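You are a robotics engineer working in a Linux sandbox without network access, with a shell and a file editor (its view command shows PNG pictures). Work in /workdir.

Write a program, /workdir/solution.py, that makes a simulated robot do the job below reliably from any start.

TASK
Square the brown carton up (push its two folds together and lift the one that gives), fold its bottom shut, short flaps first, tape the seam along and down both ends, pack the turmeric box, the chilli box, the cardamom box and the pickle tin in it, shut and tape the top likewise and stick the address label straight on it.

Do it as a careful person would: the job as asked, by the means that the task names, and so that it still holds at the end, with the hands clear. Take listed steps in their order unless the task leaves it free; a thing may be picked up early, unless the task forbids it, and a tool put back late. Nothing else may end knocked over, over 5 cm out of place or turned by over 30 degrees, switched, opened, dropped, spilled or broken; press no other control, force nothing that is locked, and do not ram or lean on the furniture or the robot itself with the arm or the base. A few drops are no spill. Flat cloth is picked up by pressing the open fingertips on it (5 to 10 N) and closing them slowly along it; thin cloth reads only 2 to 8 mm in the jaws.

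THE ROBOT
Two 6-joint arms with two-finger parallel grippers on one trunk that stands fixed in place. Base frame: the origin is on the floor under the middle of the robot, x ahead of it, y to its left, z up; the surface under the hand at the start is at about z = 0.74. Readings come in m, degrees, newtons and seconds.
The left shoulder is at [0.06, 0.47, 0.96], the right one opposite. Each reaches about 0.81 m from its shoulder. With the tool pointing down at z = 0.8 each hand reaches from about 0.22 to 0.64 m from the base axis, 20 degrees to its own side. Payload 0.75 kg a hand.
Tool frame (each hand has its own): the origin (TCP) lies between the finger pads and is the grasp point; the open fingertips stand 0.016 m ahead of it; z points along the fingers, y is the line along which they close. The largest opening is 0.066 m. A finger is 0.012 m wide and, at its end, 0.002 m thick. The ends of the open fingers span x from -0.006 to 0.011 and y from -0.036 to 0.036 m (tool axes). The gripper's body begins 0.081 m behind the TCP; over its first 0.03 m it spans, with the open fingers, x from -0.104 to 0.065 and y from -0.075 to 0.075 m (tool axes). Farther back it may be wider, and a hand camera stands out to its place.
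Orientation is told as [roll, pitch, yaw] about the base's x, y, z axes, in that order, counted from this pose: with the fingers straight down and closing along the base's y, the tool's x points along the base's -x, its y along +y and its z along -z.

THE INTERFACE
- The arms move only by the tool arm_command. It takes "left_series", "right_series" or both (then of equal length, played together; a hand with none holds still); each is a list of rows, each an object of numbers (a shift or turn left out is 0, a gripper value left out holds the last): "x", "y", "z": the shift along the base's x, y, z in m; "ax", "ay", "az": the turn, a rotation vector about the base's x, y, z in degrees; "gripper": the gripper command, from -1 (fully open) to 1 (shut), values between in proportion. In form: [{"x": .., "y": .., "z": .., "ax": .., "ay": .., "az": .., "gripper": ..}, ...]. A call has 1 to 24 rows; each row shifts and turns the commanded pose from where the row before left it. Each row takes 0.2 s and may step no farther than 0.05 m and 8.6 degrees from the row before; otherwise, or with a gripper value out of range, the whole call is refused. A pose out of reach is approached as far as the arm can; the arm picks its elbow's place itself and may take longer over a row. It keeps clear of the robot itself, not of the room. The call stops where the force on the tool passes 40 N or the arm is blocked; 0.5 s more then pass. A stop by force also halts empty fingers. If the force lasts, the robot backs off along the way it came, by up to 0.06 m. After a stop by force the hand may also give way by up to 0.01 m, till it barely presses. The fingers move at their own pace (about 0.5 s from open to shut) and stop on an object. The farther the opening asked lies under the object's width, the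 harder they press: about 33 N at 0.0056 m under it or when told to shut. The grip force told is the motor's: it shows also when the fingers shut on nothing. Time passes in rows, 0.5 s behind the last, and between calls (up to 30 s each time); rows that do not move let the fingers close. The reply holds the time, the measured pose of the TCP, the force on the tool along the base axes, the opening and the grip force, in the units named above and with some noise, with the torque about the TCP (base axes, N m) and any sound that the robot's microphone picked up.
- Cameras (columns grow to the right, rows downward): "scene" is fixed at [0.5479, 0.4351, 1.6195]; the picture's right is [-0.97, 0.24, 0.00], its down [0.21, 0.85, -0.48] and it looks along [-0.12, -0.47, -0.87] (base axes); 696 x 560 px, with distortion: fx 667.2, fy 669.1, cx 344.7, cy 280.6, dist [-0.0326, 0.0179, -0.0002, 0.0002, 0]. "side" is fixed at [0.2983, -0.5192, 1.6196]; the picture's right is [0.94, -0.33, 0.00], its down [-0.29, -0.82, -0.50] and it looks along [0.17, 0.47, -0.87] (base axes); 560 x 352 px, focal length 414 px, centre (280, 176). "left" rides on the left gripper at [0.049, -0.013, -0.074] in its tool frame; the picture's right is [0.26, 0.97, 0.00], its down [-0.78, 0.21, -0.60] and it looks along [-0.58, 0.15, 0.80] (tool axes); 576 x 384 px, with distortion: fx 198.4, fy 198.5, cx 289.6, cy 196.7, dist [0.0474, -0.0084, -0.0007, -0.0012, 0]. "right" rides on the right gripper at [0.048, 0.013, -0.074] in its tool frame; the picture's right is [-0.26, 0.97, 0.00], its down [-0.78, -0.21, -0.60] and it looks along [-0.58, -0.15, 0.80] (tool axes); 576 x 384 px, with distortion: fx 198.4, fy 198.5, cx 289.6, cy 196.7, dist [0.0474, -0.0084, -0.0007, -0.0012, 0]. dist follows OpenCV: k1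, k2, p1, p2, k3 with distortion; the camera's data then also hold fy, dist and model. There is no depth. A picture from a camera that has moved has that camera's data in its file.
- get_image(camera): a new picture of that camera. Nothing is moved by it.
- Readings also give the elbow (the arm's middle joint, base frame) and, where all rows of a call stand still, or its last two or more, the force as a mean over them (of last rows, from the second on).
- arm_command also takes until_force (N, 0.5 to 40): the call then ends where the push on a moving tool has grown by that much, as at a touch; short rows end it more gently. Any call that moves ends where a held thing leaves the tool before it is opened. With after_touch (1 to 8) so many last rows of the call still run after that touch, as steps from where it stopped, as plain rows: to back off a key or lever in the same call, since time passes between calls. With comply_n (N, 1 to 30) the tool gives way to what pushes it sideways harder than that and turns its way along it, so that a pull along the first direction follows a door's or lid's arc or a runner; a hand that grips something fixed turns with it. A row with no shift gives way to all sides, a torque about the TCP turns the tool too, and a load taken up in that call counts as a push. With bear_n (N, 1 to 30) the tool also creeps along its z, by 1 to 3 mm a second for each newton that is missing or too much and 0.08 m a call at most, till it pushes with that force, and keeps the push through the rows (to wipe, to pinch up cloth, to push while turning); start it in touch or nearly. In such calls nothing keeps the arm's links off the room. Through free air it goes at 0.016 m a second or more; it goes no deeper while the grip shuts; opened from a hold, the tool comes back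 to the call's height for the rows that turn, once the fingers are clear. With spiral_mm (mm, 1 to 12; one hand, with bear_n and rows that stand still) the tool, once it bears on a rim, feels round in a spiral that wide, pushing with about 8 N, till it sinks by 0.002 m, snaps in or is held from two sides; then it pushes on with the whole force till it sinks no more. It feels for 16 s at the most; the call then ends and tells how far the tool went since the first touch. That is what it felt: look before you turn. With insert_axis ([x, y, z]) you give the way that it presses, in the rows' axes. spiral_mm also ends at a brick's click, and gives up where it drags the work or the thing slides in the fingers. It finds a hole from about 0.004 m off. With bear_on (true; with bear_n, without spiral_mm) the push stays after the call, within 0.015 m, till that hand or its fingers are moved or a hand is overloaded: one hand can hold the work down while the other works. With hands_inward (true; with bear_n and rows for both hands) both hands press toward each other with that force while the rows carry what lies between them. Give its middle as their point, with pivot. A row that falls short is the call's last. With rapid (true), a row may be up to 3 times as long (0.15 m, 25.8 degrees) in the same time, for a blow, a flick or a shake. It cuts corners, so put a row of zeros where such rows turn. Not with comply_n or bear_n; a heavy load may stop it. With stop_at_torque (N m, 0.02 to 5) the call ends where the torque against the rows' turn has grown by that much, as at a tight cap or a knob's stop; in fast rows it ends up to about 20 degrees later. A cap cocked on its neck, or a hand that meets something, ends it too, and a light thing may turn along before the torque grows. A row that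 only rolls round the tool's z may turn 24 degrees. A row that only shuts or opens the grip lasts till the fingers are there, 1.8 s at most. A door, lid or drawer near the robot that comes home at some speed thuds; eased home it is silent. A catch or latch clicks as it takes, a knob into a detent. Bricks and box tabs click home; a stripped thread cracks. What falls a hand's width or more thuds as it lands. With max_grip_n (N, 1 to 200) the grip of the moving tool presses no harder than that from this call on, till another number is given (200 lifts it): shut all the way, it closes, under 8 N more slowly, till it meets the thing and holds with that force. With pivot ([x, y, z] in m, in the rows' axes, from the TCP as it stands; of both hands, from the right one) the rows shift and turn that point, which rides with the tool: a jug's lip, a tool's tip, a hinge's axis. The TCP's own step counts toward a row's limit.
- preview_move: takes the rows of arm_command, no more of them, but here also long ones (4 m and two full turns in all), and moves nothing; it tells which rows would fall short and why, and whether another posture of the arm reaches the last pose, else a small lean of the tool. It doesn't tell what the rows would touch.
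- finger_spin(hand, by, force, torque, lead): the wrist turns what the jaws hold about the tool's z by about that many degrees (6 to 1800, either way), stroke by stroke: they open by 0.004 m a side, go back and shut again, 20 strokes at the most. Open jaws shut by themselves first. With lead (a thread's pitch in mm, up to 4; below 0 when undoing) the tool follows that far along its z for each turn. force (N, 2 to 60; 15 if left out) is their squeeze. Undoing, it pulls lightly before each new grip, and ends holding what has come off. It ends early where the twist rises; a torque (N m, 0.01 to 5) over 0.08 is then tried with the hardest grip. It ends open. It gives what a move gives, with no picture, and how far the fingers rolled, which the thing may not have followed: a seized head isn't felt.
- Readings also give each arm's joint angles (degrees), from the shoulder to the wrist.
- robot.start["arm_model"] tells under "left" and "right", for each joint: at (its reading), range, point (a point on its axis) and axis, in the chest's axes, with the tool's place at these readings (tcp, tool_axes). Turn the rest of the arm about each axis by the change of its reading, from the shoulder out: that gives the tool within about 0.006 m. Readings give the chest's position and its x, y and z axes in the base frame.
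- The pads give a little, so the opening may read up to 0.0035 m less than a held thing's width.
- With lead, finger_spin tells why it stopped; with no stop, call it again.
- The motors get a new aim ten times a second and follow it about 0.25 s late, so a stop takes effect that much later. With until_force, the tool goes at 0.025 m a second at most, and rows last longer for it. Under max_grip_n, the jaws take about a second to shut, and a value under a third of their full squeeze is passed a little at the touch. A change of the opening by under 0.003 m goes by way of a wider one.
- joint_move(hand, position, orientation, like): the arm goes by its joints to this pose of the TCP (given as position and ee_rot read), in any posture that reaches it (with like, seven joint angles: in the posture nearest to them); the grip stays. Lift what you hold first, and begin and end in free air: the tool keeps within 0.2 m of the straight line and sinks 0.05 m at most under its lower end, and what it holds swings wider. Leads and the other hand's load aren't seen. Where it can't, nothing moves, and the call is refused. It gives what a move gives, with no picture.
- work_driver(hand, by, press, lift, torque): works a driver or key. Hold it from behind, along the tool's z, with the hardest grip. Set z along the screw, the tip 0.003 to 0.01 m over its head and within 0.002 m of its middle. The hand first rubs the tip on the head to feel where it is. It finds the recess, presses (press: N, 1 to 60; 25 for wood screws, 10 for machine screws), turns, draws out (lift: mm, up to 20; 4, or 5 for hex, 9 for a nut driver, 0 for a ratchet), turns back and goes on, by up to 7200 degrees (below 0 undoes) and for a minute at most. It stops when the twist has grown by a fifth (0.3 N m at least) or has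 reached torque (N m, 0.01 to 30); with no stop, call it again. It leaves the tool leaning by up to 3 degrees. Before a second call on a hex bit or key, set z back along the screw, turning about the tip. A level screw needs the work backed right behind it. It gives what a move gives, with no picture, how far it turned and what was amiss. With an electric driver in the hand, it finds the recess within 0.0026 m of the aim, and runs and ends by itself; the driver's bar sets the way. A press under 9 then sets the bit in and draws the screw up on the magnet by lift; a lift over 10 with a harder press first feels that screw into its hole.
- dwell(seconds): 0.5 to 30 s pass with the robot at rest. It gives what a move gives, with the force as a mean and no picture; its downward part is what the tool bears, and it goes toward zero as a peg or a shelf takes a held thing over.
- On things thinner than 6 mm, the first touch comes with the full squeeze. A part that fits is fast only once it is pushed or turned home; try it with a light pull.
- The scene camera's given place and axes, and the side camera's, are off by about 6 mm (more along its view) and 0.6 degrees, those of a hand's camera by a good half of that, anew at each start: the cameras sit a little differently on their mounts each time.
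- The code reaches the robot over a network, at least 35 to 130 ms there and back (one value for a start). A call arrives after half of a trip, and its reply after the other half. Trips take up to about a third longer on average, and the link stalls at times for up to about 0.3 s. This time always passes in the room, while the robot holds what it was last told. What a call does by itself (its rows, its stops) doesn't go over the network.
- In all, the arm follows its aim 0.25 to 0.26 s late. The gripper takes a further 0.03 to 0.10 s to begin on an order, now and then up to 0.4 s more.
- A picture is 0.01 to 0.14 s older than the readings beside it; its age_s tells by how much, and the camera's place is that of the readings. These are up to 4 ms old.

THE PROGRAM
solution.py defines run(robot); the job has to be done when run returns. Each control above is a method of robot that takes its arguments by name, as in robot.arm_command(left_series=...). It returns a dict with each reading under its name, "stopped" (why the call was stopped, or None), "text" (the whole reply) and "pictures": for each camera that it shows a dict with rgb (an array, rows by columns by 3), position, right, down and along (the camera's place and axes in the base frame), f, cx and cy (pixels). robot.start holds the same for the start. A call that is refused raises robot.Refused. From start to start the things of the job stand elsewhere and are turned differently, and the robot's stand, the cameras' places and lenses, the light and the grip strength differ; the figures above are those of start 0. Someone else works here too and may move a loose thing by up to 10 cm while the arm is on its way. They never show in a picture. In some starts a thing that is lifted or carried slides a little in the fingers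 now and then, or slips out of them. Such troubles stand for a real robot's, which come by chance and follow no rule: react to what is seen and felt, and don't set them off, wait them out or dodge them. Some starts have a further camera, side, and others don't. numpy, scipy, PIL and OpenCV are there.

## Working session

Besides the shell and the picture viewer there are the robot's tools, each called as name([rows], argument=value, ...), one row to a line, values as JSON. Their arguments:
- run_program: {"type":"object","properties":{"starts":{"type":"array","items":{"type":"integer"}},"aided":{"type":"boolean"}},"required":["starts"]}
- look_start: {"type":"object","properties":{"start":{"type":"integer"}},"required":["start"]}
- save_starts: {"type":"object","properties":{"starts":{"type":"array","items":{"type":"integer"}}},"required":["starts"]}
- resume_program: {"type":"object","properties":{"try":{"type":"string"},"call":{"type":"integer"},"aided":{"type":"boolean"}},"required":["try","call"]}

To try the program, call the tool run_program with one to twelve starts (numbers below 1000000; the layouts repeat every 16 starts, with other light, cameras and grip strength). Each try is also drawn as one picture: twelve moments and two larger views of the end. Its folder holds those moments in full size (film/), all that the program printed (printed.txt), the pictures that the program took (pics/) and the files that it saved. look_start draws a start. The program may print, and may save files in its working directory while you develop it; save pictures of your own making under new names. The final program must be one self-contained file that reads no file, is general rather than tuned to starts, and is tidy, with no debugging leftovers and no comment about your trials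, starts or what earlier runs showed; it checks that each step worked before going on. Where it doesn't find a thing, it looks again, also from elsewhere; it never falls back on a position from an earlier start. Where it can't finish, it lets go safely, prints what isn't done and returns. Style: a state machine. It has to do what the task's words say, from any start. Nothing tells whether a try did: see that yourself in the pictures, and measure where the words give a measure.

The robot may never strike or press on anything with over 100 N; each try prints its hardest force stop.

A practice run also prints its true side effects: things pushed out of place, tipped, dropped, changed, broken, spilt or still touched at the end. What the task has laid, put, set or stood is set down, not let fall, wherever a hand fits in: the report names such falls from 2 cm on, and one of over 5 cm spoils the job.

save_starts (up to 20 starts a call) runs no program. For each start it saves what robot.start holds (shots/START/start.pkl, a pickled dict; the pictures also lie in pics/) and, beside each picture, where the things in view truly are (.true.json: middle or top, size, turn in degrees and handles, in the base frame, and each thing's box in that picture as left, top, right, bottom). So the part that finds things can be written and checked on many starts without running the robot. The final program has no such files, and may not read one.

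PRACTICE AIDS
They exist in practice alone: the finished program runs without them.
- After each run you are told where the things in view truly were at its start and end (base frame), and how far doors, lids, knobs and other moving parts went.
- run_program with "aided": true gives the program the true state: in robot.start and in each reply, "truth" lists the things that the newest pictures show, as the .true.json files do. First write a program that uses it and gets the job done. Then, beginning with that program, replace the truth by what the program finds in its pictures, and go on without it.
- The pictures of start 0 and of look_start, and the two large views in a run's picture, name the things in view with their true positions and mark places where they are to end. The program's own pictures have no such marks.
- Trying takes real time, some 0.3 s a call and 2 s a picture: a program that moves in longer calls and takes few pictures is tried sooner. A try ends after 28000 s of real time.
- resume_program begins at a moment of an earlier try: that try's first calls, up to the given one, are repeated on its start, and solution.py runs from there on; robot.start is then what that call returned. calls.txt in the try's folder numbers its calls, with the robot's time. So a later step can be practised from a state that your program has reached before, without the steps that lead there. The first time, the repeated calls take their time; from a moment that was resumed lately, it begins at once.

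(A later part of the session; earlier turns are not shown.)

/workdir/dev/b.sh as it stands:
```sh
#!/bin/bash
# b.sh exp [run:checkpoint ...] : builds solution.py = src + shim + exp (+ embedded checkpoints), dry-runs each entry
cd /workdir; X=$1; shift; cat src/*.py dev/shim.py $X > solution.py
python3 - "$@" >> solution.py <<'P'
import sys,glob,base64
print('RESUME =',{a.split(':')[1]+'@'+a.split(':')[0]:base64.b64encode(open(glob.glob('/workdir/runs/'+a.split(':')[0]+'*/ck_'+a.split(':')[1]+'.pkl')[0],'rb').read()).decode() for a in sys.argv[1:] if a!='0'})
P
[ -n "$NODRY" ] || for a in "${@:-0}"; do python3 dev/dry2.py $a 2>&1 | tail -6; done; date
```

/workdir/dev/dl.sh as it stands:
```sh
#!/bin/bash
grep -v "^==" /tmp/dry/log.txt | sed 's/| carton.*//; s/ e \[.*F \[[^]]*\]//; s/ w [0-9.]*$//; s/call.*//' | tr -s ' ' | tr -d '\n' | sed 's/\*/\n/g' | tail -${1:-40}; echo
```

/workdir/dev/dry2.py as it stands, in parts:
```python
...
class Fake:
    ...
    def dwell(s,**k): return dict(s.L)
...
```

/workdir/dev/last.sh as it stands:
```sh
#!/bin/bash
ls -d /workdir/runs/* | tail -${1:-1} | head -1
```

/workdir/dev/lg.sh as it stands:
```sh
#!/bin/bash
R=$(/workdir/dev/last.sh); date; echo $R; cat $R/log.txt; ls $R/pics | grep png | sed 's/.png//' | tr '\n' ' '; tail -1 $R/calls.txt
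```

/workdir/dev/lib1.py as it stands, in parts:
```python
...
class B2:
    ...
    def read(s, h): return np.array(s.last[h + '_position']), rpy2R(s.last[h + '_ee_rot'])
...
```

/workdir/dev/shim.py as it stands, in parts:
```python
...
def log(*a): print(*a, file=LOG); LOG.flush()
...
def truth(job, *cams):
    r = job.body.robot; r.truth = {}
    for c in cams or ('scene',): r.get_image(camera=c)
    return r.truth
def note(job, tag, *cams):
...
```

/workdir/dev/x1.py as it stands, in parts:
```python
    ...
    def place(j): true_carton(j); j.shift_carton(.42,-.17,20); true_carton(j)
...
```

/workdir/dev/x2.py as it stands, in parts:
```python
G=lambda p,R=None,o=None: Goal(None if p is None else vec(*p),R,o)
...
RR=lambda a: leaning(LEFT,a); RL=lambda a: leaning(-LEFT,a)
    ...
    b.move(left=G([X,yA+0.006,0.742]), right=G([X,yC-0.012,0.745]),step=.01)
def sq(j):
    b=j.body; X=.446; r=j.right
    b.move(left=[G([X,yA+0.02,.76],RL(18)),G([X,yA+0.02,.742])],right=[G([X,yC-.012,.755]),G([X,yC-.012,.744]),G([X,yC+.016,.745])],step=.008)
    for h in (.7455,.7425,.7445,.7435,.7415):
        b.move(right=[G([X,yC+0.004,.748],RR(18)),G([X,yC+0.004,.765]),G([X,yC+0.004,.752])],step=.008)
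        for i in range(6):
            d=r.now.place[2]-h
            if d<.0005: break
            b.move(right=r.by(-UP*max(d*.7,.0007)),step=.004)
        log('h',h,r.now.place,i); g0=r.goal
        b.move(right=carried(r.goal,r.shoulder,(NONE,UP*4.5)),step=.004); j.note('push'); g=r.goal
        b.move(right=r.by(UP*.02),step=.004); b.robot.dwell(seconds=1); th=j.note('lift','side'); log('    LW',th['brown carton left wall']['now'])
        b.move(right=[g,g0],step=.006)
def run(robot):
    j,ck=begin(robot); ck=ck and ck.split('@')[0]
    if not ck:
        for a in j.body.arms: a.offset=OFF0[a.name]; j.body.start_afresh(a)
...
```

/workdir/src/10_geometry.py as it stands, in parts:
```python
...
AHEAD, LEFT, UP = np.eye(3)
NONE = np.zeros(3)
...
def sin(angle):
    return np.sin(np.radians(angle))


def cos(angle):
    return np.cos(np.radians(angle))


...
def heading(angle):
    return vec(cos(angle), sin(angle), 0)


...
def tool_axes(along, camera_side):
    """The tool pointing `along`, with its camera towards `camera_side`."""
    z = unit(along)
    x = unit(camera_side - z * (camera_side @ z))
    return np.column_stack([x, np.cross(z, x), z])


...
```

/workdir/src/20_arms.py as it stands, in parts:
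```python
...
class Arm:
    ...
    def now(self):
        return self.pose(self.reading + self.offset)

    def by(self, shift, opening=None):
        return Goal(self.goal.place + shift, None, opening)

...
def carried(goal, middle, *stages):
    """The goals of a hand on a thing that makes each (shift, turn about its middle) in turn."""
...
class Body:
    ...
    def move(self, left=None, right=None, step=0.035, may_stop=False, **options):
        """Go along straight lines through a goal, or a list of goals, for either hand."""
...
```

resume_program(try="028_start0", call=8, aided=true)

```text
start 0: the program ran to its end; ended at 84 s after 44 calls; force stops 0; side effects: pa carton left is still touched; picture: runs/030_start0/film.png
truly, at the start (base frame, m): brown carton middle [0.446, -0.085, 0.742], turned -90.0 degrees; turmeric box middle [0.313, 0.108, 0.757], turned -90.0 degrees; brown carton inside top [0.401, -0.085, 0.828], turned -90.0 degrees; chilli box middle [0.371, 0.229, 0.757], turned -142.0 degrees; cardamom box middle [0.453, 0.101, 0.755], turned 70.0 degrees; pickle tin middle [0.473, 0.26, 0.761], turned 174.0 degrees; address label middle [0.566, 0.165, 0.815], turned -90.0 degrees; brown carton left bottom flap middle [0.356, -0.05, 0.749], turned to 0.0 degrees (shut 90.0, open 0.0); brown carton front bottom flap middle [0.352, -0.085, 0.742], turned to 0.0 degrees (shut 90.0, open 0.0); brown carton left wall middle [0.446, -0.05, 0.749], turned to 2.0 degrees (shut 90.0, open 0.0); brown carton back bottom flap middle [0.352, -0.255, 0.752], turned to 0.0 degrees (shut 90.0, open 0.0); brown carton back wall middle [0.446, -0.255, 0.752], turned to 178.0 degrees (shut 90.0, open 0.0); brown carton left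 top flap middle [0.536, -0.05, 0.749], turned to 0.0 degrees (shut 90.0, open 0.0); brown carton front top flap middle [0.54, -0.085, 0.742], turned to 0.0 degrees (shut 90.0, open 0.0); brown carton back top flap middle [0.54, -0.255, 0.752], turned to 0.0 degrees (shut 90.0, open 0.0); label feeder middle [0.592, 0.165, 0.777], turned -90.0 degrees
truly, at the end (base frame, m): brown carton middle [0.45, -0.066, 0.742], turned -89.0 degrees; turmeric box middle [0.294, 0.261, 0.757], turned -54.0 degrees; brown carton inside top [0.405, -0.066, 0.828], turned -89.0 degrees; chilli box middle [0.378, 0.264, 0.757], turned -144.0 degrees; cardamom box middle [0.448, 0.255, 0.755], turned 71.0 degrees; pickle tin middle [0.483, 0.313, 0.761], turned 153.0 degrees; address label middle [0.566, 0.165, 0.815], turned -90.0 degrees; brown carton left wall middle [0.449, -0.031, 0.749], turned to 2.0 degrees (shut 90.0, open 0.0); brown carton right wall middle [0.453, -0.271, 0.745], turned to 2.0 degrees (shut 90.0, open 0.0); brown carton left bottom flap middle [0.359, -0.032, 0.749], turned to 0.0 degrees (shut 90.0, open 0.0); brown carton right bottom flap middle [0.363, -0.272, 0.745], turned to -0.0 degrees (shut 90.0, open 0.0); red tape gun middle [0.455, -0.506, 0.769], turned 10.0 degrees; brown carton left top flap middle [0.539, -0.029, 0.749], turned to 0.0 degrees (shut 90.0, open 0.0); brown carton back wall middle [0.452, -0.236, 0.752], turned to 178.0 degrees (shut 90.0, open 0.0); brown carton right top flap middle [0.543, -0.27, 0.745], turned to -0.0 degrees (shut 90.0, open 0.0); brown carton front bottom flap middle [0.356, -0.067, 0.742], turned to 0.0 degrees (shut 90.0, open 0.0)
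truly, parts that move: brown carton left bottom flap turns from 90 (shut) to 0 (open) degrees: 0 at the start, 0 to 0 on the way, 0 at the end; brown carton front bottom flap turns from 90 (shut) to 0 (open) degrees: 0 at the start, 0 to 0 on the way, 0 at the end; brown carton left wall turns from 90 (shut) to 0 (open) degrees: 2 at the start, 2 to 3 on the way, 2 at the end; brown carton back bottom flap turns from 90 (shut) to 0 (open) degrees: 0 at the start, 0 to 0 on the way, 0 at the end; brown carton back wall turns from 90 (shut) to 0 (open) degrees: 178 at the start, 177 to 178 on the way, 178 at the end; brown carton left top flap turns from 90 (shut) to 0 (open) degrees: 0 at the start, 0 to 0 on the way, 0 at the end; brown carton front top flap turns from 90 (shut) to 0 (open) degrees: 0 at the start, 0 to 0 on the way, 0 at the end; brown carton back top flap turns from 90 (shut) to 0 (open) degrees: 0 at the start, 0 to 0 on the way, 0 at the end
```

```bash
cd /workdir && dev/lg.sh | sed 's/| pe gun.*//; s/ q \[.*//'
```

```text
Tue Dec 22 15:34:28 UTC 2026
/workdir/runs/030_start0
h 0.7455 [ 0.4409 -0.3706  0.7453] 2
* push call 13 t 29.7 
   l [0.447 0.054 0.744] e [ 1 -1  2] [-1  0  0] F [-3  4  8]
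   r [ 0.439 -0.362  0.745] e [  2 -21  -5] [-1  0 -3] F [-1 -9  3]
* lift call 16 t 31.5  lw=3 | carton [0.448, -0.068, 0.747] y-89.0 t2 
   l [0.447 0.055 0.744] e [1 0 2] [-1  0  1] F [-4  3  8]
   r [ 0.438 -0.361  0.766] e [  1 -19  -4] [ 0  1 -2] F [-1 -8 -5]
    LW 3.0
h 0.7425 [ 0.442  -0.3715  0.7427] 1
* push call 20 t 40.7 
   l [0.448 0.056 0.744] e [2 1 2] [-1  0  1] F [-3  2  8]
   r [ 0.439 -0.361  0.742] e [  2 -20  -5] [-1  0 -2] F [-4 -9  3]
* lift call 23 t 42.6  | carton [0.449, -0.067, 0.748] y-89.0 t3 
   l [0.449 0.056 0.744] e [3 1 2] [-1  0  1] F [-2  3  7]
   r [ 0.438 -0.36   0.762] e [  1 -19  -4] [-1  1 -2] F [ 2 -7 -5]
    LW 2.0
h 0.7445 [ 0.4407 -0.3715  0.744 ] 3
* push call 29 t 53.2 
   l [0.448 0.057 0.744] e [2 2 2] [0 0 1] F [-5  5  7]
   r [ 0.438 -0.36   0.743] e [  1 -19  -6] [ 0  0 -2] F [ 0 -8  2]
* lift call 32 t 54.9  | carton [0.45, -0.066, 0.748] y-89.0 t3 
   l [0.448 0.057 0.744] e [2 2 2] [0 0 1] F [-4  5  8]
   r [ 0.438 -0.359  0.765] e [  1 -18  -4] [ 0  0 -2] F [ 1 -8 -6]
    LW 2.0
h 0.7435 [ 0.4407 -0.3718  0.7425] 3
* push call 38 t 65.5 
   l [0.448 0.058 0.744] e [2 3 2] [0 0 1] F [-2  5  8]
   r [ 0.437 -0.359  0.741] e [  0 -18  -7] [ 0  1 -2] F [ 0 -9  1]
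* lift call 41 t 67.2  | carton [0.45, -0.065, 0.749] y-89.0 t3 
   l [0.448 0.058 0.744] e [2 3 2] [0 0 1] F [-4  4  9]
   r [ 0.438 -0.358  0.764] e [  1 -17  -4] [ 0  0 -2] F [ 0 -7 -4]
    LW 2.0
h 0.7415 [ 0.4413 -0.3723  0.7417] 3
* push call 47 t 77.7 
   l [0.448 0.058 0.744] e [2 3 2] [0 0 1] F [-3  4  8]
   r [ 0.439 -0.359  0.741] e [  2 -18  -5] [ 0  0 -2] F [-2 -8  3]
* lift call 50 t 79.5  | carton [0.45, -0.066, 0.748] y-89.0 t3 
   l [0.448 0.058 0.744] e [2 3 2] [0 0 1] F [-2  4  8]
   r [ 0.437 -0.359  0.761] e [  0 -18  -5] [ 0  0 -1] F [ 0 -7 -6]
    LW 2.0
== checkpoint sq call 52 t 84.5
023_side 032_side 043_side 054_side 065_side 52 84.5 s arm_command
```

```bash
cd /workdir && python3 - <<'P'
s=open('dev/x2.py').read()
a=s.index('def sq(j)'); b=s.index('def run')
s=s[:a]+'''def sq(j):
    b=j.body; X=.446; r=j.right
    thin=tool_axes(heading(-78)*sin(33)-UP*cos(33),heading(12))
    b.move(left=[G([X,yA+0.016,.77],RL(18),0),G([X,yA+0.016,.77],thin),G([X,yA+0.016,.741])],step=.008)
    b.move(right=[G([X,yC-.012,.755]),G([X,yC-.012,.744]),G([X,yC+.016,.745])],step=.008); j.note('set','scene')
    for h in (.7415,.7435,.745):
        b.move(right=[G([X,yC+0.004,.748],RR(18)),G([X,yC+0.004,.765]),G([X,yC+0.004,.752])],step=.008)
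        for i in range(6):
            d=r.now.place[2]-h
            if d<.0005: break
            b.move(right=r.by(-UP*max(d*.7,.0007)),step=.004)
        log('h',h,r.now.place,i); g0=r.goal
        b.move(right=carried(r.goal,r.shoulder,(NONE,UP*5.5)),step=.004); j.note('push'); g=r.goal
        b.move(right=r.by(UP*.02),step=.004); b.robot.dwell(seconds=1); th=j.note('lift','side'); log('    LW',th['brown carton left wall']['now'])
        b.move(right=[g,g0],step=.006)
'''+s[b:]
open('dev/x2.py','w').write(s)
P
dev/b.sh dev/x2.py 028:pre; dev/dl.sh
```

```text
resume 028:pre call 8
dry ok, t 67.6
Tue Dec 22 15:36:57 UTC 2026

 set  l [0.446 0.054 0.744] q [ 38 45 87 48 31 -163] r [ 0.45 -0.359 0.744] q [ 7 31 109 25 42 -101]h 0.7415 [ 0.4445 -0.3734 0.7416] 3
 push  l [0.446 0.054 0.744] q [ 38 45 87 48 31 -163] r [ 0.434 -0.335 0.742] q [ 11 31 110 25 42 -103]
 lift  l [0.446 0.054 0.744] q [ 38 45 87 48 31 -163] r [ 0.44 -0.334 0.774] q [ 11 26 110 23 45 -101] LW 2.0h 0.7435 [ 0.4463 -0.3733 0.7434] 3
 push  l [0.446 0.054 0.744] q [ 38 45 87 48 31 -163] r [ 0.434 -0.335 0.743] q [ 11 31 110 24 42 -103]
 lift  l [0.446 0.054 0.744] q [ 38 45 87 48 31 -163] r [ 0.44 -0.334 0.775] q [ 11 26 110 23 45 -101] LW 2.0h 0.745 [ 0.4463 -0.3733 0.7454] 2
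 push  l [0.446 0.054 0.744] q [ 38 45 87 48 31 -163] r [ 0.434 -0.335 0.746] q [ 11 30 110 24 43 -103]
 lift  l [0.446 0.054 0.744] q [ 38 45 87 48 31 -163] r [ 0.441 -0.334 0.778] q [ 11 26 110 23 46 -101] LW 2.0
```

resume_program(try="028_start0", call=8, aided=true)

```text
start 0: the program ran to its end; ended at 68 s after 30 calls; force stops 0; side effects: pa carton is still touched; picture: runs/031_start0/film.png
truly, at the start (base frame, m): brown carton middle [0.446, -0.085, 0.742], turned -90.0 degrees; turmeric box middle [0.313, 0.108, 0.757], turned -90.0 degrees; brown carton inside top [0.401, -0.085, 0.828], turned -90.0 degrees; chilli box middle [0.371, 0.229, 0.757], turned -142.0 degrees; cardamom box middle [0.453, 0.101, 0.755], turned 70.0 degrees; pickle tin middle [0.473, 0.26, 0.761], turned 174.0 degrees; address label middle [0.566, 0.165, 0.815], turned -90.0 degrees; brown carton left bottom flap middle [0.356, -0.05, 0.749], turned to 0.0 degrees (shut 90.0, open 0.0); brown carton front bottom flap middle [0.352, -0.085, 0.742], turned to 0.0 degrees (shut 90.0, open 0.0); brown carton left wall middle [0.446, -0.05, 0.749], turned to 2.0 degrees (shut 90.0, open 0.0); brown carton back bottom flap middle [0.352, -0.255, 0.752], turned to 0.0 degrees (shut 90.0, open 0.0); brown carton back wall middle [0.446, -0.255, 0.752], turned to 178.0 degrees (shut 90.0, open 0.0); brown carton left top flap middle [0.536, -0.05, 0.749], turned to 0.0 degrees (shut 90.0, open 0.0); brown carton front top flap middle [0.54, -0.085, 0.742], turned to 0.0 degrees (shut 90.0, open 0.0); brown carton back top flap middle [0.54, -0.255, 0.752], turned to 0.0 degrees (shut 90.0, open 0.0); label feeder middle [0.592, 0.165, 0.777],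 turned -90.0 degrees
truly, at the end (base frame, m): brown carton middle [0.441, -0.065, 0.742], turned -89.0 degrees; turmeric box middle [0.294, 0.261, 0.757], turned -54.0 degrees; brown carton inside top [0.397, -0.066, 0.828], turned -89.0 degrees; chilli box middle [0.378, 0.264, 0.757], turned -144.0 degrees; cardamom box middle [0.448, 0.255, 0.755], turned 71.0 degrees; pickle tin middle [0.483, 0.313, 0.761], turned 153.0 degrees; address label middle [0.566, 0.165, 0.815], turned -90.0 degrees; brown carton left wall middle [0.44, -0.03, 0.749], turned to 2.0 degrees (shut 90.0, open 0.0); brown carton right wall middle [0.446, -0.271, 0.745], turned to 2.0 degrees (shut 90.0, open 0.0); brown carton left top flap middle [0.53, -0.028, 0.749], turned to 0.0 degrees (shut 90.0, open 0.0); red tape gun middle [0.455, -0.506, 0.769], turned 10.0 degrees; brown carton right bottom flap middle [0.356, -0.272, 0.745], turned to -0.0 degrees (shut 90.0, open 0.0); brown carton left bottom flap middle [0.351, -0.032, 0.749], turned to 0.0 degrees (shut 90.0, open 0.0); brown carton back wall middle [0.445, -0.235, 0.752], turned to 178.0 degrees (shut 90.0, open 0.0); brown carton right top flap middle [0.536, -0.268, 0.745], turned to -0.0 degrees (shut 90.0, open 0.0); brown carton front top flap middle [0.535, -0.063, 0.742], turned to 0.0 degrees (shut 90.0, open 0.0)
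truly, parts that move: brown carton left bottom flap turns from 90 (shut) to 0 (open) degrees: 0 at the start, 0 to 0 on the way, 0 at the end; brown carton front bottom flap turns from 90 (shut) to 0 (open) degrees: 0 at the start, 0 to 0 on the way, 0 at the end; brown carton left wall turns from 90 (shut) to 0 (open) degrees: 2 at the start, 2 to 2 on the way, 2 at the end; brown carton back bottom flap turns from 90 (shut) to 0 (open) degrees: 0 at the start, 0 to 0 on the way, 0 at the end; brown carton back wall turns from 90 (shut) to 0 (open) degrees: 178 at the start, 178 to 178 on the way, 178 at the end; brown carton left top flap turns from 90 (shut) to 0 (open) degrees: 0 at the start, 0 to 0 on the way, 0 at the end; brown carton front top flap turns from 90 (shut) to 0 (open) degrees: 0 at the start, 0 to 0 on the way, 0 at the end; brown carton back top flap turns from 90 (shut) to 0 (open) degrees: 0 at the start, 0 to 0 on the way, 0 at the end
```

```bash
cd /workdir && dev/lg.sh | sed 's/| pe gun.*//; s/ q \[.*//'
```

```text
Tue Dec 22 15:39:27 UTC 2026
/workdir/runs/031_start0
* set call 11 t 28.4  | carton [0.447, -0.072, 0.742] y-90.0 t0 
   l [0.444 0.051 0.743] e [-2  0  2] [0 2 0] F [-6  4  7]
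   r [ 0.446 -0.365  0.74 ] e [ 0 -6 -5] [0 0 0] F [-2 -2  1]
h 0.7415 [ 0.4423 -0.3706  0.741 ] 4
* push call 17 t 36.4 
   l [0.448 0.054 0.742] e [2 3 1] [0 2 0] F [-4  5  6]
   r [ 0.441 -0.363  0.74 ] e [  6 -29  -4] [-1  0 -3] F [  2 -12   7]
* lift call 20 t 38.2  | carton [0.442, -0.059, 0.748] y-90.0 t3 
   l [0.459 0.063 0.742] e [13 12  1] [0 2 1] F [-2  8  7]
   r [ 0.438 -0.353  0.762] e [  3 -18  -2] [ 0  0 -2] F [ 4 -7 -5]
    LW 2.0
h 0.7435 [ 0.4423 -0.3716  0.7432] 3
* push call 26 t 49.3 
   l [0.457 0.061 0.742] e [11 10  1] [0 2 1] F [-1  6  6]
   r [ 0.436 -0.356  0.741] e [  1 -21  -7] [-1  1 -3] F [ -4 -10   3]
* lift call 29 t 51.1  | carton [0.44, -0.061, 0.748] y-89.0 t3 
   l [0.458 0.062 0.742] e [12 11  1] [0 2 1] F [0 7 7]
   r [ 0.435 -0.354  0.762] e [  1 -19  -6] [ 0  1 -2] F [-1 -8 -5]
    LW 2.0
h 0.745 [ 0.4424 -0.3721  0.7454] 1
* push call 33 t 60.6 
   l [0.458 0.061 0.742] e [12 10  1] [0 2 1] F [-1  6  7]
   r [ 0.437 -0.355  0.745] e [  2 -21  -5] [-1  0 -2] F [-2 -8  2]
* lift call 36 t 62.4  | carton [0.442, -0.06, 0.748] y-89.0 t3 
   l [0.459 0.062 0.742] e [13 11  1] [0 2 1] F [0 7 7]
   r [ 0.437 -0.354  0.766] e [  2 -19  -4] [-1  0 -2] F [ 0 -7 -6]
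    LW 2.0
== checkpoint sq call 38 t 67.7
017_scene 028_side 039_side 048_side 38 67.7 s arm_command
```

```bash
cd /workdir && python3 - <<'P'
s=open('dev/x2.py').read()
a=s.index('def sq(j)'); b=s.index('def run')
s=s[:a]+'''def sq(j):
    b=j.body; X=.446; r=j.right
    for l0,l1,r0,r1,h in ((18,18,30,0,.7435),(18,18,5,35,.7435),(15,45,18,18,.7435),(15,45,30,0,.7435)):
        b.move(left=[G([X,yA+0.028,.76]),G([X,yA+0.028,.76],RL(l0)),G([X,yA+0.028,.742]),G([X,yA+0.02,.742])],right=[G([X,yC-.012,.76]),G([X,yC-.012,.76],RR(r0)),G([X,yC-.012,h]),G([X,yC+.004,h+.003])],step=.008)
        b.move(right=G([X,yC+.04,h+.004]),step=.004); j.note(('push',l0,l1,r0,r1)); g=r.goal
        b.move(right=r.by(UP*.02),step=.004)
        for k in range(1,6):
            b.move(left=G(None,RL(l0+(l1-l0)*k/5)),right=G(None,RR(r0+(r1-r0)*k/5))); b.robot.dwell(seconds=.5); th=truth(j,'side')
            log('    LW',k,th['brown carton left wall']['now'],th['brown carton']['centre'],j.left.now.place,r.now.place,r.force)
        b.move(right=[G(g.place),G([X,yC,h+.003])],step=.006)
'''+s[b:]
open('dev/x2.py','w').write(s)
P
dev/b.sh dev/x2.py 028:pre
```

```text
resume 028:pre call 8
dry ok, t 88.2
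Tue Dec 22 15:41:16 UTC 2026
```

resume_program(try="028_start0", call=8, aided=true)

```text
start 0: the program ran to its end; ended at 103 s after 77 calls; force stops 0; side effects: pa label is still touched; picture: runs/032_start0/film.png
truly, at the start (base frame, m): brown carton middle [0.446, -0.085, 0.742], turned -90.0 degrees; turmeric box middle [0.313, 0.108, 0.757], turned -90.0 degrees; brown carton inside top [0.401, -0.085, 0.828], turned -90.0 degrees; chilli box middle [0.371, 0.229, 0.757], turned -142.0 degrees; cardamom box middle [0.453, 0.101, 0.755], turned 70.0 degrees; pickle tin middle [0.473, 0.26, 0.761], turned 174.0 degrees; address label middle [0.566, 0.165, 0.815], turned -90.0 degrees; brown carton left bottom flap middle [0.356, -0.05, 0.749], turned to 0.0 degrees (shut 90.0, open 0.0); brown carton front bottom flap middle [0.352, -0.085, 0.742], turned to 0.0 degrees (shut 90.0, open 0.0); brown carton left wall middle [0.446, -0.05, 0.749], turned to 2.0 degrees (shut 90.0, open 0.0); brown carton back bottom flap middle [0.352, -0.255, 0.752], turned to 0.0 degrees (shut 90.0, open 0.0); brown carton back wall middle [0.446, -0.255, 0.752], turned to 178.0 degrees (shut 90.0, open 0.0); brown carton left top flap middle [0.536, -0.05, 0.749], turned to 0.0 degrees (shut 90.0, open 0.0); brown carton front top flap middle [0.54, -0.085, 0.742], turned to 0.0 degrees (shut 90.0, open 0.0); brown carton back top flap middle [0.54, -0.255, 0.752], turned to 0.0 degrees (shut 90.0, open 0.0); label feeder middle [0.592, 0.165, 0.777], turned -90.0 degrees
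truly, at the end (base frame, m): brown carton middle [0.442, -0.074, 0.742], turned -90.0 degrees; turmeric box middle [0.294, 0.261, 0.757], turned -54.0 degrees; brown carton inside top [0.397, -0.074, 0.828], turned -90.0 degrees; chilli box middle [0.378, 0.264, 0.757], turned -144.0 degrees; cardamom box middle [0.448, 0.255, 0.755], turned 71.0 degrees; pickle tin middle [0.483, 0.313, 0.761], turned 153.0 degrees; address label middle [0.566, 0.165, 0.816], turned -90.0 degrees; brown carton right wall middle [0.441, -0.279, 0.745], turned to 2.0 degrees (shut 90.0, open 0.0); brown carton left wall middle [0.442, -0.039, 0.749], turned to 2.0 degrees (shut 90.0, open 0.0); brown carton left top flap middle [0.532, -0.039, 0.749], turned to -0.2 degrees (shut 90.0, open 0.0); brown carton right top flap middle [0.531, -0.279, 0.745], turned to 1.0 degrees (shut 90.0, open 0.0); brown carton back wall middle [0.441, -0.244, 0.752], turned to 178.0 degrees (shut 90.0, open 0.0); brown carton right bottom flap middle [0.351, -0.278, 0.745], turned to 0.4 degrees (shut 90.0, open 0.0); red tape gun middle [0.455, -0.512, 0.769], turned 6.0 degrees; brown carton left bottom flap middle [0.352, -0.038, 0.749], turned to -0.0 degrees (shut 90.0, open 0.0); brown carton back top flap middle [0.535, -0.244, 0.752], turned to -1.0 degrees (shut 90.0, open 0.0)
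truly, parts that move: brown carton left bottom flap turns from 90 (shut) to 0 (open) degrees: 0 at the start, 0 to 0.1 on the way, -0 at the end; brown carton front bottom flap turns from 90 (shut) to 0 (open) degrees: 0 at the start, 0 to 0.1 on the way, 0.1 at the end; brown carton left wall turns from 90 (shut) to 0 (open) degrees: 2 at the start, 2 to 10.3 on the way, 2 at the end; brown carton back bottom flap turns from 90 (shut) to 0 (open) degrees: 0 at the start, 0 to 0 on the way, 0 at the end; brown carton back wall turns from 90 (shut) to 0 (open) degrees: 178 at the start, 169.7 to 178 on the way, 178 at the end; brown carton left top flap turns from 90 (shut) to 0 (open) degrees: 0 at the start, -0.3 to 0 on the way, -0.2 at the end; brown carton front top flap turns from 90 (shut) to 0 (open) degrees: 0 at the start, 0 to 0.6 on the way, 0.6 at the end; brown carton back top flap turns from 90 (shut) to 0 (open) degrees: 0 at the start, -1.1 to 0 on the way, -1 at the end
```

```bash
cd /workdir && dev/lg.sh | sed 's/| pe gun.*//; s/ q \[.*//'
```

```text
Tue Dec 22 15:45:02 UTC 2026
/workdir/runs/032_start0
* ('push', 18, 18, 30, 0) call 10 t 27.0 
   l [0.447 0.062 0.744] e [1 7 2] [0 1 1] F [-10  11   9]
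   r [ 0.452 -0.355  0.746] e [  6 -20  -2] [-1 -1 -2] F [-2 -9 -3]
    LW 1 3.4 [0.445, -0.062, 0.746] [0.4479 0.0617 0.7443] [ 0.4495 -0.353   0.7646] [ -0.9 -10.   -5.2]
    LW 2 3.4 [0.445, -0.062, 0.746] [0.4476 0.0618 0.7443] [ 0.4489 -0.354   0.764 ] [-1.7 -9.1 -5.2]
    LW 3 3.5 [0.445, -0.061, 0.746] [0.4475 0.0623 0.7432] [ 0.45   -0.3537  0.764 ] [ -2.8 -10.4  -4.5]
    LW 4 3.5 [0.444, -0.062, 0.745] [0.4479 0.0619 0.7437] [ 0.4467 -0.3546  0.7612] [ -7.6 -10.9   1.6]
    LW 5 3.5 [0.444, -0.062, 0.744] [0.4479 0.0619 0.7437] [ 0.4465 -0.3549  0.7608] [ -8.4 -11.1   1.3]
* ('push', 18, 18, 5, 35) call 29 t 46.4 
   l [0.447 0.063 0.744] e [1 8 2] [0 0 1] F [-10  13  10]
   r [ 0.445 -0.356  0.742] e [ -1 -21  -5] [-1  1  0] F [ -7 -12   4]
    LW 1 2.0 [0.447, -0.06, 0.748] [0.4474 0.063  0.7434] [ 0.4488 -0.3533  0.7642] [ 7.9 -5.4 -3.7]
    LW 2 2.0 [0.447, -0.06, 0.749] [0.4475 0.0628 0.7439] [ 0.449  -0.3525  0.7652] [ 3.6 -6.2  0.2]
    LW 3 2.0 [0.447, -0.061, 0.748] [0.4475 0.0628 0.7439] [ 0.4477 -0.3519  0.7623] [ 2.  -7.7  3. ]
    LW 4 2.0 [0.447, -0.061, 0.748] [0.4475 0.0628 0.7439] [ 0.4474 -0.3517  0.7615] [ 0.3 -8.7  3.1]
    LW 5 2.0 [0.447, -0.061, 0.748] [0.448  0.0623 0.7444] [ 0.4483 -0.3513  0.7619] [ 0.9 -6.6  2.6]
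* ('push', 15, 45, 18, 18) call 48 t 66.2 
   l [0.448 0.063 0.743] e [2 8 1] [1 1 1] F [-10  12   8]
   r [ 0.448 -0.354  0.742] e [  2 -19  -5] [ 0  0 -1] F [-7 -9  3]
    LW 1 2.0 [0.447, -0.059, 0.75] [0.4506 0.0646 0.744 ] [ 0.4487 -0.3514  0.7645] [-1.1 -8.5 -6.2]
    LW 2 2.0 [0.448, -0.058, 0.751] [0.452  0.0648 0.745 ] [ 0.4493 -0.3506  0.7648] [-0.5 -6.9 -5.4]
    LW 3 2.0 [0.449, -0.06, 0.752] [0.4532 0.0638 0.746 ] [ 0.4494 -0.3518  0.7647] [ 0.3 -8.6 -5.6]
    LW 4 5.9 [0.448, -0.065, 0.752] [0.4533 0.0575 0.7515] [ 0.4514 -0.3569  0.7654] [  1.1 -11.7  -4.8]
    LW 5 9.0 [0.448, -0.071, 0.756] [0.4536 0.0514 0.7591] [ 0.4524 -0.3622  0.765 ] [  1.8 -14.3  -3.6]
* ('push', 15, 45, 30, 0) call 67 t 87.4 
   l [0.448 0.062 0.743] e [2 7 1] [0 1 1] F [-9 12  9]
   r [ 0.45  -0.353  0.746] e [  4 -18  -2] [-1  0 -1] F [-2 -9 -3]
    LW 1 2.6 [0.445, -0.06, 0.747] [0.4499 0.0634 0.7445] [ 0.4501 -0.352   0.765 ] [-0.8 -8.1 -4.9]
    LW 2 2.7 [0.445, -0.059, 0.748] [0.4504 0.0646 0.7447] [ 0.4499 -0.3511  0.7653] [-1.7 -8.  -5. ]
    LW 3 2.7 [0.447, -0.06, 0.748] [0.4528 0.0636 0.7456] [ 0.4488 -0.3524  0.7644] [-1.3 -8.1 -6.3]
    LW 4 6.7 [0.448, -0.066, 0.749] [0.4539 0.0573 0.7523] [ 0.4474 -0.3588  0.7619] [ -7.5 -12.9   1.9]
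    LW 5 10.3 [0.447, -0.072, 0.751] [0.4537 0.0509 0.7599] [ 0.4474 -0.365   0.7615] [ -8.5 -14.2   1.8]
== checkpoint sq call 85 t 103.0
020_side 024_side 027_side 030_side 034_side 043_side 046_side 049_side 053_side 056_side 065_side 069_side 072_side 075_side 079_side 088_side 091_side 095_side 098_side 101_side 85 103.0 s arm_command
```

```bash
cd /workdir && python3 - <<'P'
s=open('dev/x2.py').read()
a=s.index('def sq(j)'); b=s.index('def run')
s=s[:a]+'''def sq(j):
    b=j.body; X=.436; r=j.right; h=.741
    b.move(left=[G([X,yA+0.012,.76]),G([X,yA+0.012,.742]),G([X,yA+0.004,.742])],right=[G([X,yC-.012,.76],RR(25)),G([X,yC-.012,h])],step=.008)
    b.move(right=G([X,yC+.022,h+.002]),step=.004); j.note('push')
    for k in np.arange(1,7)/6:
        b.move(left=G([X,yA+.004-.006*k,.742+.015*k],RL(18+32*k)),right=G([X,yC+.022+.02*k,h+.002+.05*k],RR(25-8*k)),step=.004); th=truth(j,'side')
        log('    LW',k,th['brown carton left wall']['now'],th['brown carton']['centre'],j.left.now.place,r.now.place,r.force,j.left.force)
'''+s[b:]
open('dev/x2.py','w').write(s)
P
dev/b.sh dev/x2.py 028:pre
```

```text
resume 028:pre call 8
dry ok, t 35.4
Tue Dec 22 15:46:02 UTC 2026
```

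resume_program(try="028_start0", call=8, aided=true)

```text
start 0: the program ran to its end; ended at 34 s after 15 calls; force stops 0; side effects: pa carton is still touched; pa carton right is still touched; pa carton left is still touched; pa label is still touched; picture: runs/033_start0/film.png
truly, at the start (base frame, m): brown carton middle [0.446, -0.085, 0.742], turned -90.0 degrees; turmeric box middle [0.313, 0.108, 0.757], turned -90.0 degrees; brown carton inside top [0.401, -0.085, 0.828], turned -90.0 degrees; chilli box middle [0.371, 0.229, 0.757], turned -142.0 degrees; cardamom box middle [0.453, 0.101, 0.755], turned 70.0 degrees; pickle tin middle [0.473, 0.26, 0.761], turned 174.0 degrees; address label middle [0.566, 0.165, 0.815], turned -90.0 degrees; brown carton left bottom flap middle [0.356, -0.05, 0.749], turned to 0.0 degrees (shut 90.0, open 0.0); brown carton front bottom flap middle [0.352, -0.085, 0.742], turned to 0.0 degrees (shut 90.0, open 0.0); brown carton left wall middle [0.446, -0.05, 0.749], turned to 2.0 degrees (shut 90.0, open 0.0); brown carton back bottom flap middle [0.352, -0.255, 0.752], turned to 0.0 degrees (shut 90.0, open 0.0); brown carton back wall middle [0.446, -0.255, 0.752], turned to 178.0 degrees (shut 90.0, open 0.0); brown carton left top flap middle [0.536, -0.05, 0.749], turned to 0.0 degrees (shut 90.0, open 0.0); brown carton front top flap middle [0.54, -0.085, 0.742], turned to 0.0 degrees (shut 90.0, open 0.0); brown carton back top flap middle [0.54, -0.255, 0.752], turned to 0.0 degrees (shut 90.0, open 0.0); label feeder middle [0.592, 0.165, 0.777], turned -90.0 degrees
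truly, at the end (base frame, m): brown carton middle [0.454, -0.081, 0.753], turned -90.0 degrees; turmeric box middle [0.294, 0.261, 0.757], turned -54.0 degrees; brown carton inside top [0.407, -0.087, 0.838], turned -90.0 degrees; chilli box middle [0.378, 0.264, 0.757], turned -144.0 degrees; cardamom box middle [0.448, 0.255, 0.755], turned 71.0 degrees; pickle tin middle [0.483, 0.313, 0.761], turned 153.0 degrees; address label middle [0.566, 0.165, 0.815], turned -90.0 degrees; brown carton left wall middle [0.453, -0.041, 0.794], turned to 23.7 degrees (shut 90.0, open 0.0); brown carton right wall middle [0.453, -0.281, 0.772], turned to 23.7 degrees (shut 90.0, open 0.0); brown carton right bottom flap middle [0.363, -0.281, 0.769], turned to 1.3 degrees (shut 90.0, open 0.0); brown carton left bottom flap middle [0.363, -0.04, 0.791], turned to -0.7 degrees (shut 90.0, open 0.0); brown carton back wall middle [0.452, -0.241, 0.813], turned to 156.3 degrees (shut 90.0, open 0.0); brown carton left top flap middle [0.543, -0.041, 0.797], turned to 0.0 degrees (shut 90.0, open 0.0); brown carton right top flap middle [0.543, -0.281, 0.775], turned to -0.0 degrees (shut 90.0, open 0.0); red tape gun middle [0.455, -0.507, 0.769], turned 9.0 degrees; brown carton back bottom flap middle [0.358, -0.241, 0.81], turned to -0.3 degrees (shut 90.0, open 0.0)
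truly, parts that move: brown carton left bottom flap turns from 90 (shut) to 0 (open) degrees: 0 at the start, -0.7 to 0 on the way, -0.7 at the end; brown carton front bottom flap turns from 90 (shut) to 0 (open) degrees: 0 at the start, 0 to 0 on the way, 0 at the end; brown carton left wall turns from 90 (shut) to 0 (open) degrees: 2 at the start, 2 to 23.7 on the way, 23.7 at the end; brown carton back bottom flap turns from 90 (shut) to 0 (open) degrees: 0 at the start, -0.3 to 0 on the way, -0.3 at the end; brown carton back wall turns from 90 (shut) to 0 (open) degrees: 178 at the start, 156.3 to 178 on the way, 156.3 at the end; brown carton left top flap turns from 90 (shut) to 0 (open) degrees: 0 at the start, 0 to 0 on the way, 0 at the end; brown carton front top flap turns from 90 (shut) to 0 (open) degrees: 0 at the start, 0 to 0 on the way, 0 at the end; brown carton back top flap turns from 90 (shut) to 0 (open) degrees: 0 at the start, 0 to 0 on the way, 0 at the end
```

```bash
cd /workdir && dev/lg.sh | sed 's/| pe gun.*//; s/ q \[.*//'
```

```text
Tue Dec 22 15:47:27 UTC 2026
/workdir/runs/033_start0
* push call 10 t 25.7 
   l [0.436 0.046 0.744] e [0 7 2] [0 1 1] F [-9 11 10]
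   r [ 0.439 -0.37   0.742] e [  3 -17  -1] [-1  0 -1] F [-1 -8  1]
    LW 0.16666666666666666 2.0 [0.449, -0.076, 0.744] [0.4388 0.0477 0.7445] [ 0.4407 -0.3684  0.7488] [ 0.4 -9.1 -5.8] [ 6.7 -1.2  0.3]
    LW 0.3333333333333333 2.0 [0.453, -0.072, 0.748] [0.4451 0.0524 0.7444] [ 0.4394 -0.3633  0.7578] [-0.2 -8.3 -5.6] [ 8.4  0.  -0.8]
    LW 0.5 2.0 [0.453, -0.071, 0.75] [0.4453 0.0531 0.7455] [ 0.4397 -0.3625  0.7654] [-1.7 -8.7 -5.5] [ 8.2  0.5 -3.5]
    LW 0.6666666666666666 2.0 [0.454, -0.072, 0.754] [0.4473 0.0529 0.7467] [ 0.4399 -0.3625  0.7735] [ -1.7 -12.   -5.7] [ 6.   2.9 -3.4]
    LW 0.8333333333333334 2.0 [0.454, -0.077, 0.761] [0.4472 0.0476 0.753 ] [ 0.4408 -0.3681  0.7807] [ -2.1 -16.1  -5.5] [5.7 2.2 4.6]
    LW 1.0 23.5 [0.454, -0.08, 0.753] [0.4461 0.0422 0.7612] [ 0.4413 -0.3641  0.7911] [ -2.  -16.6  -2.8] [ 2.3  5.7 12. ]
== checkpoint sq call 23 t 34.2
018_side 020_side 022_side 024_side 027_side 029_side 23 34.2 s arm_command
```

```bash
cd /workdir; ls runs/027_start0; tail -3 runs/027_start0/calls.txt; cat runs/027_start0/printed.txt | tail -5; grep -rn "joint_move" dev/*.py | head -3
```

```text
calls.txt
ck_placed.pkl
ck_short.pkl
ck_stood.pkl
film
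film.png
log.txt
pics
printed.txt
solution.py
69 138.5 s arm_command
70 138.6 s get_image
71 140.7 s arm_command
    self.swing(arm, q, path[0].opening)
    ~~~~~~~~~~^^^^^^^^^^^^^^^^^^^^^^^^^
  File "solution.py", line 374, in swing
    raise Trouble("the %s arm was stopped on its way" % arm.name)
<run_path>.Trouble: the left arm was stopped on its way
```

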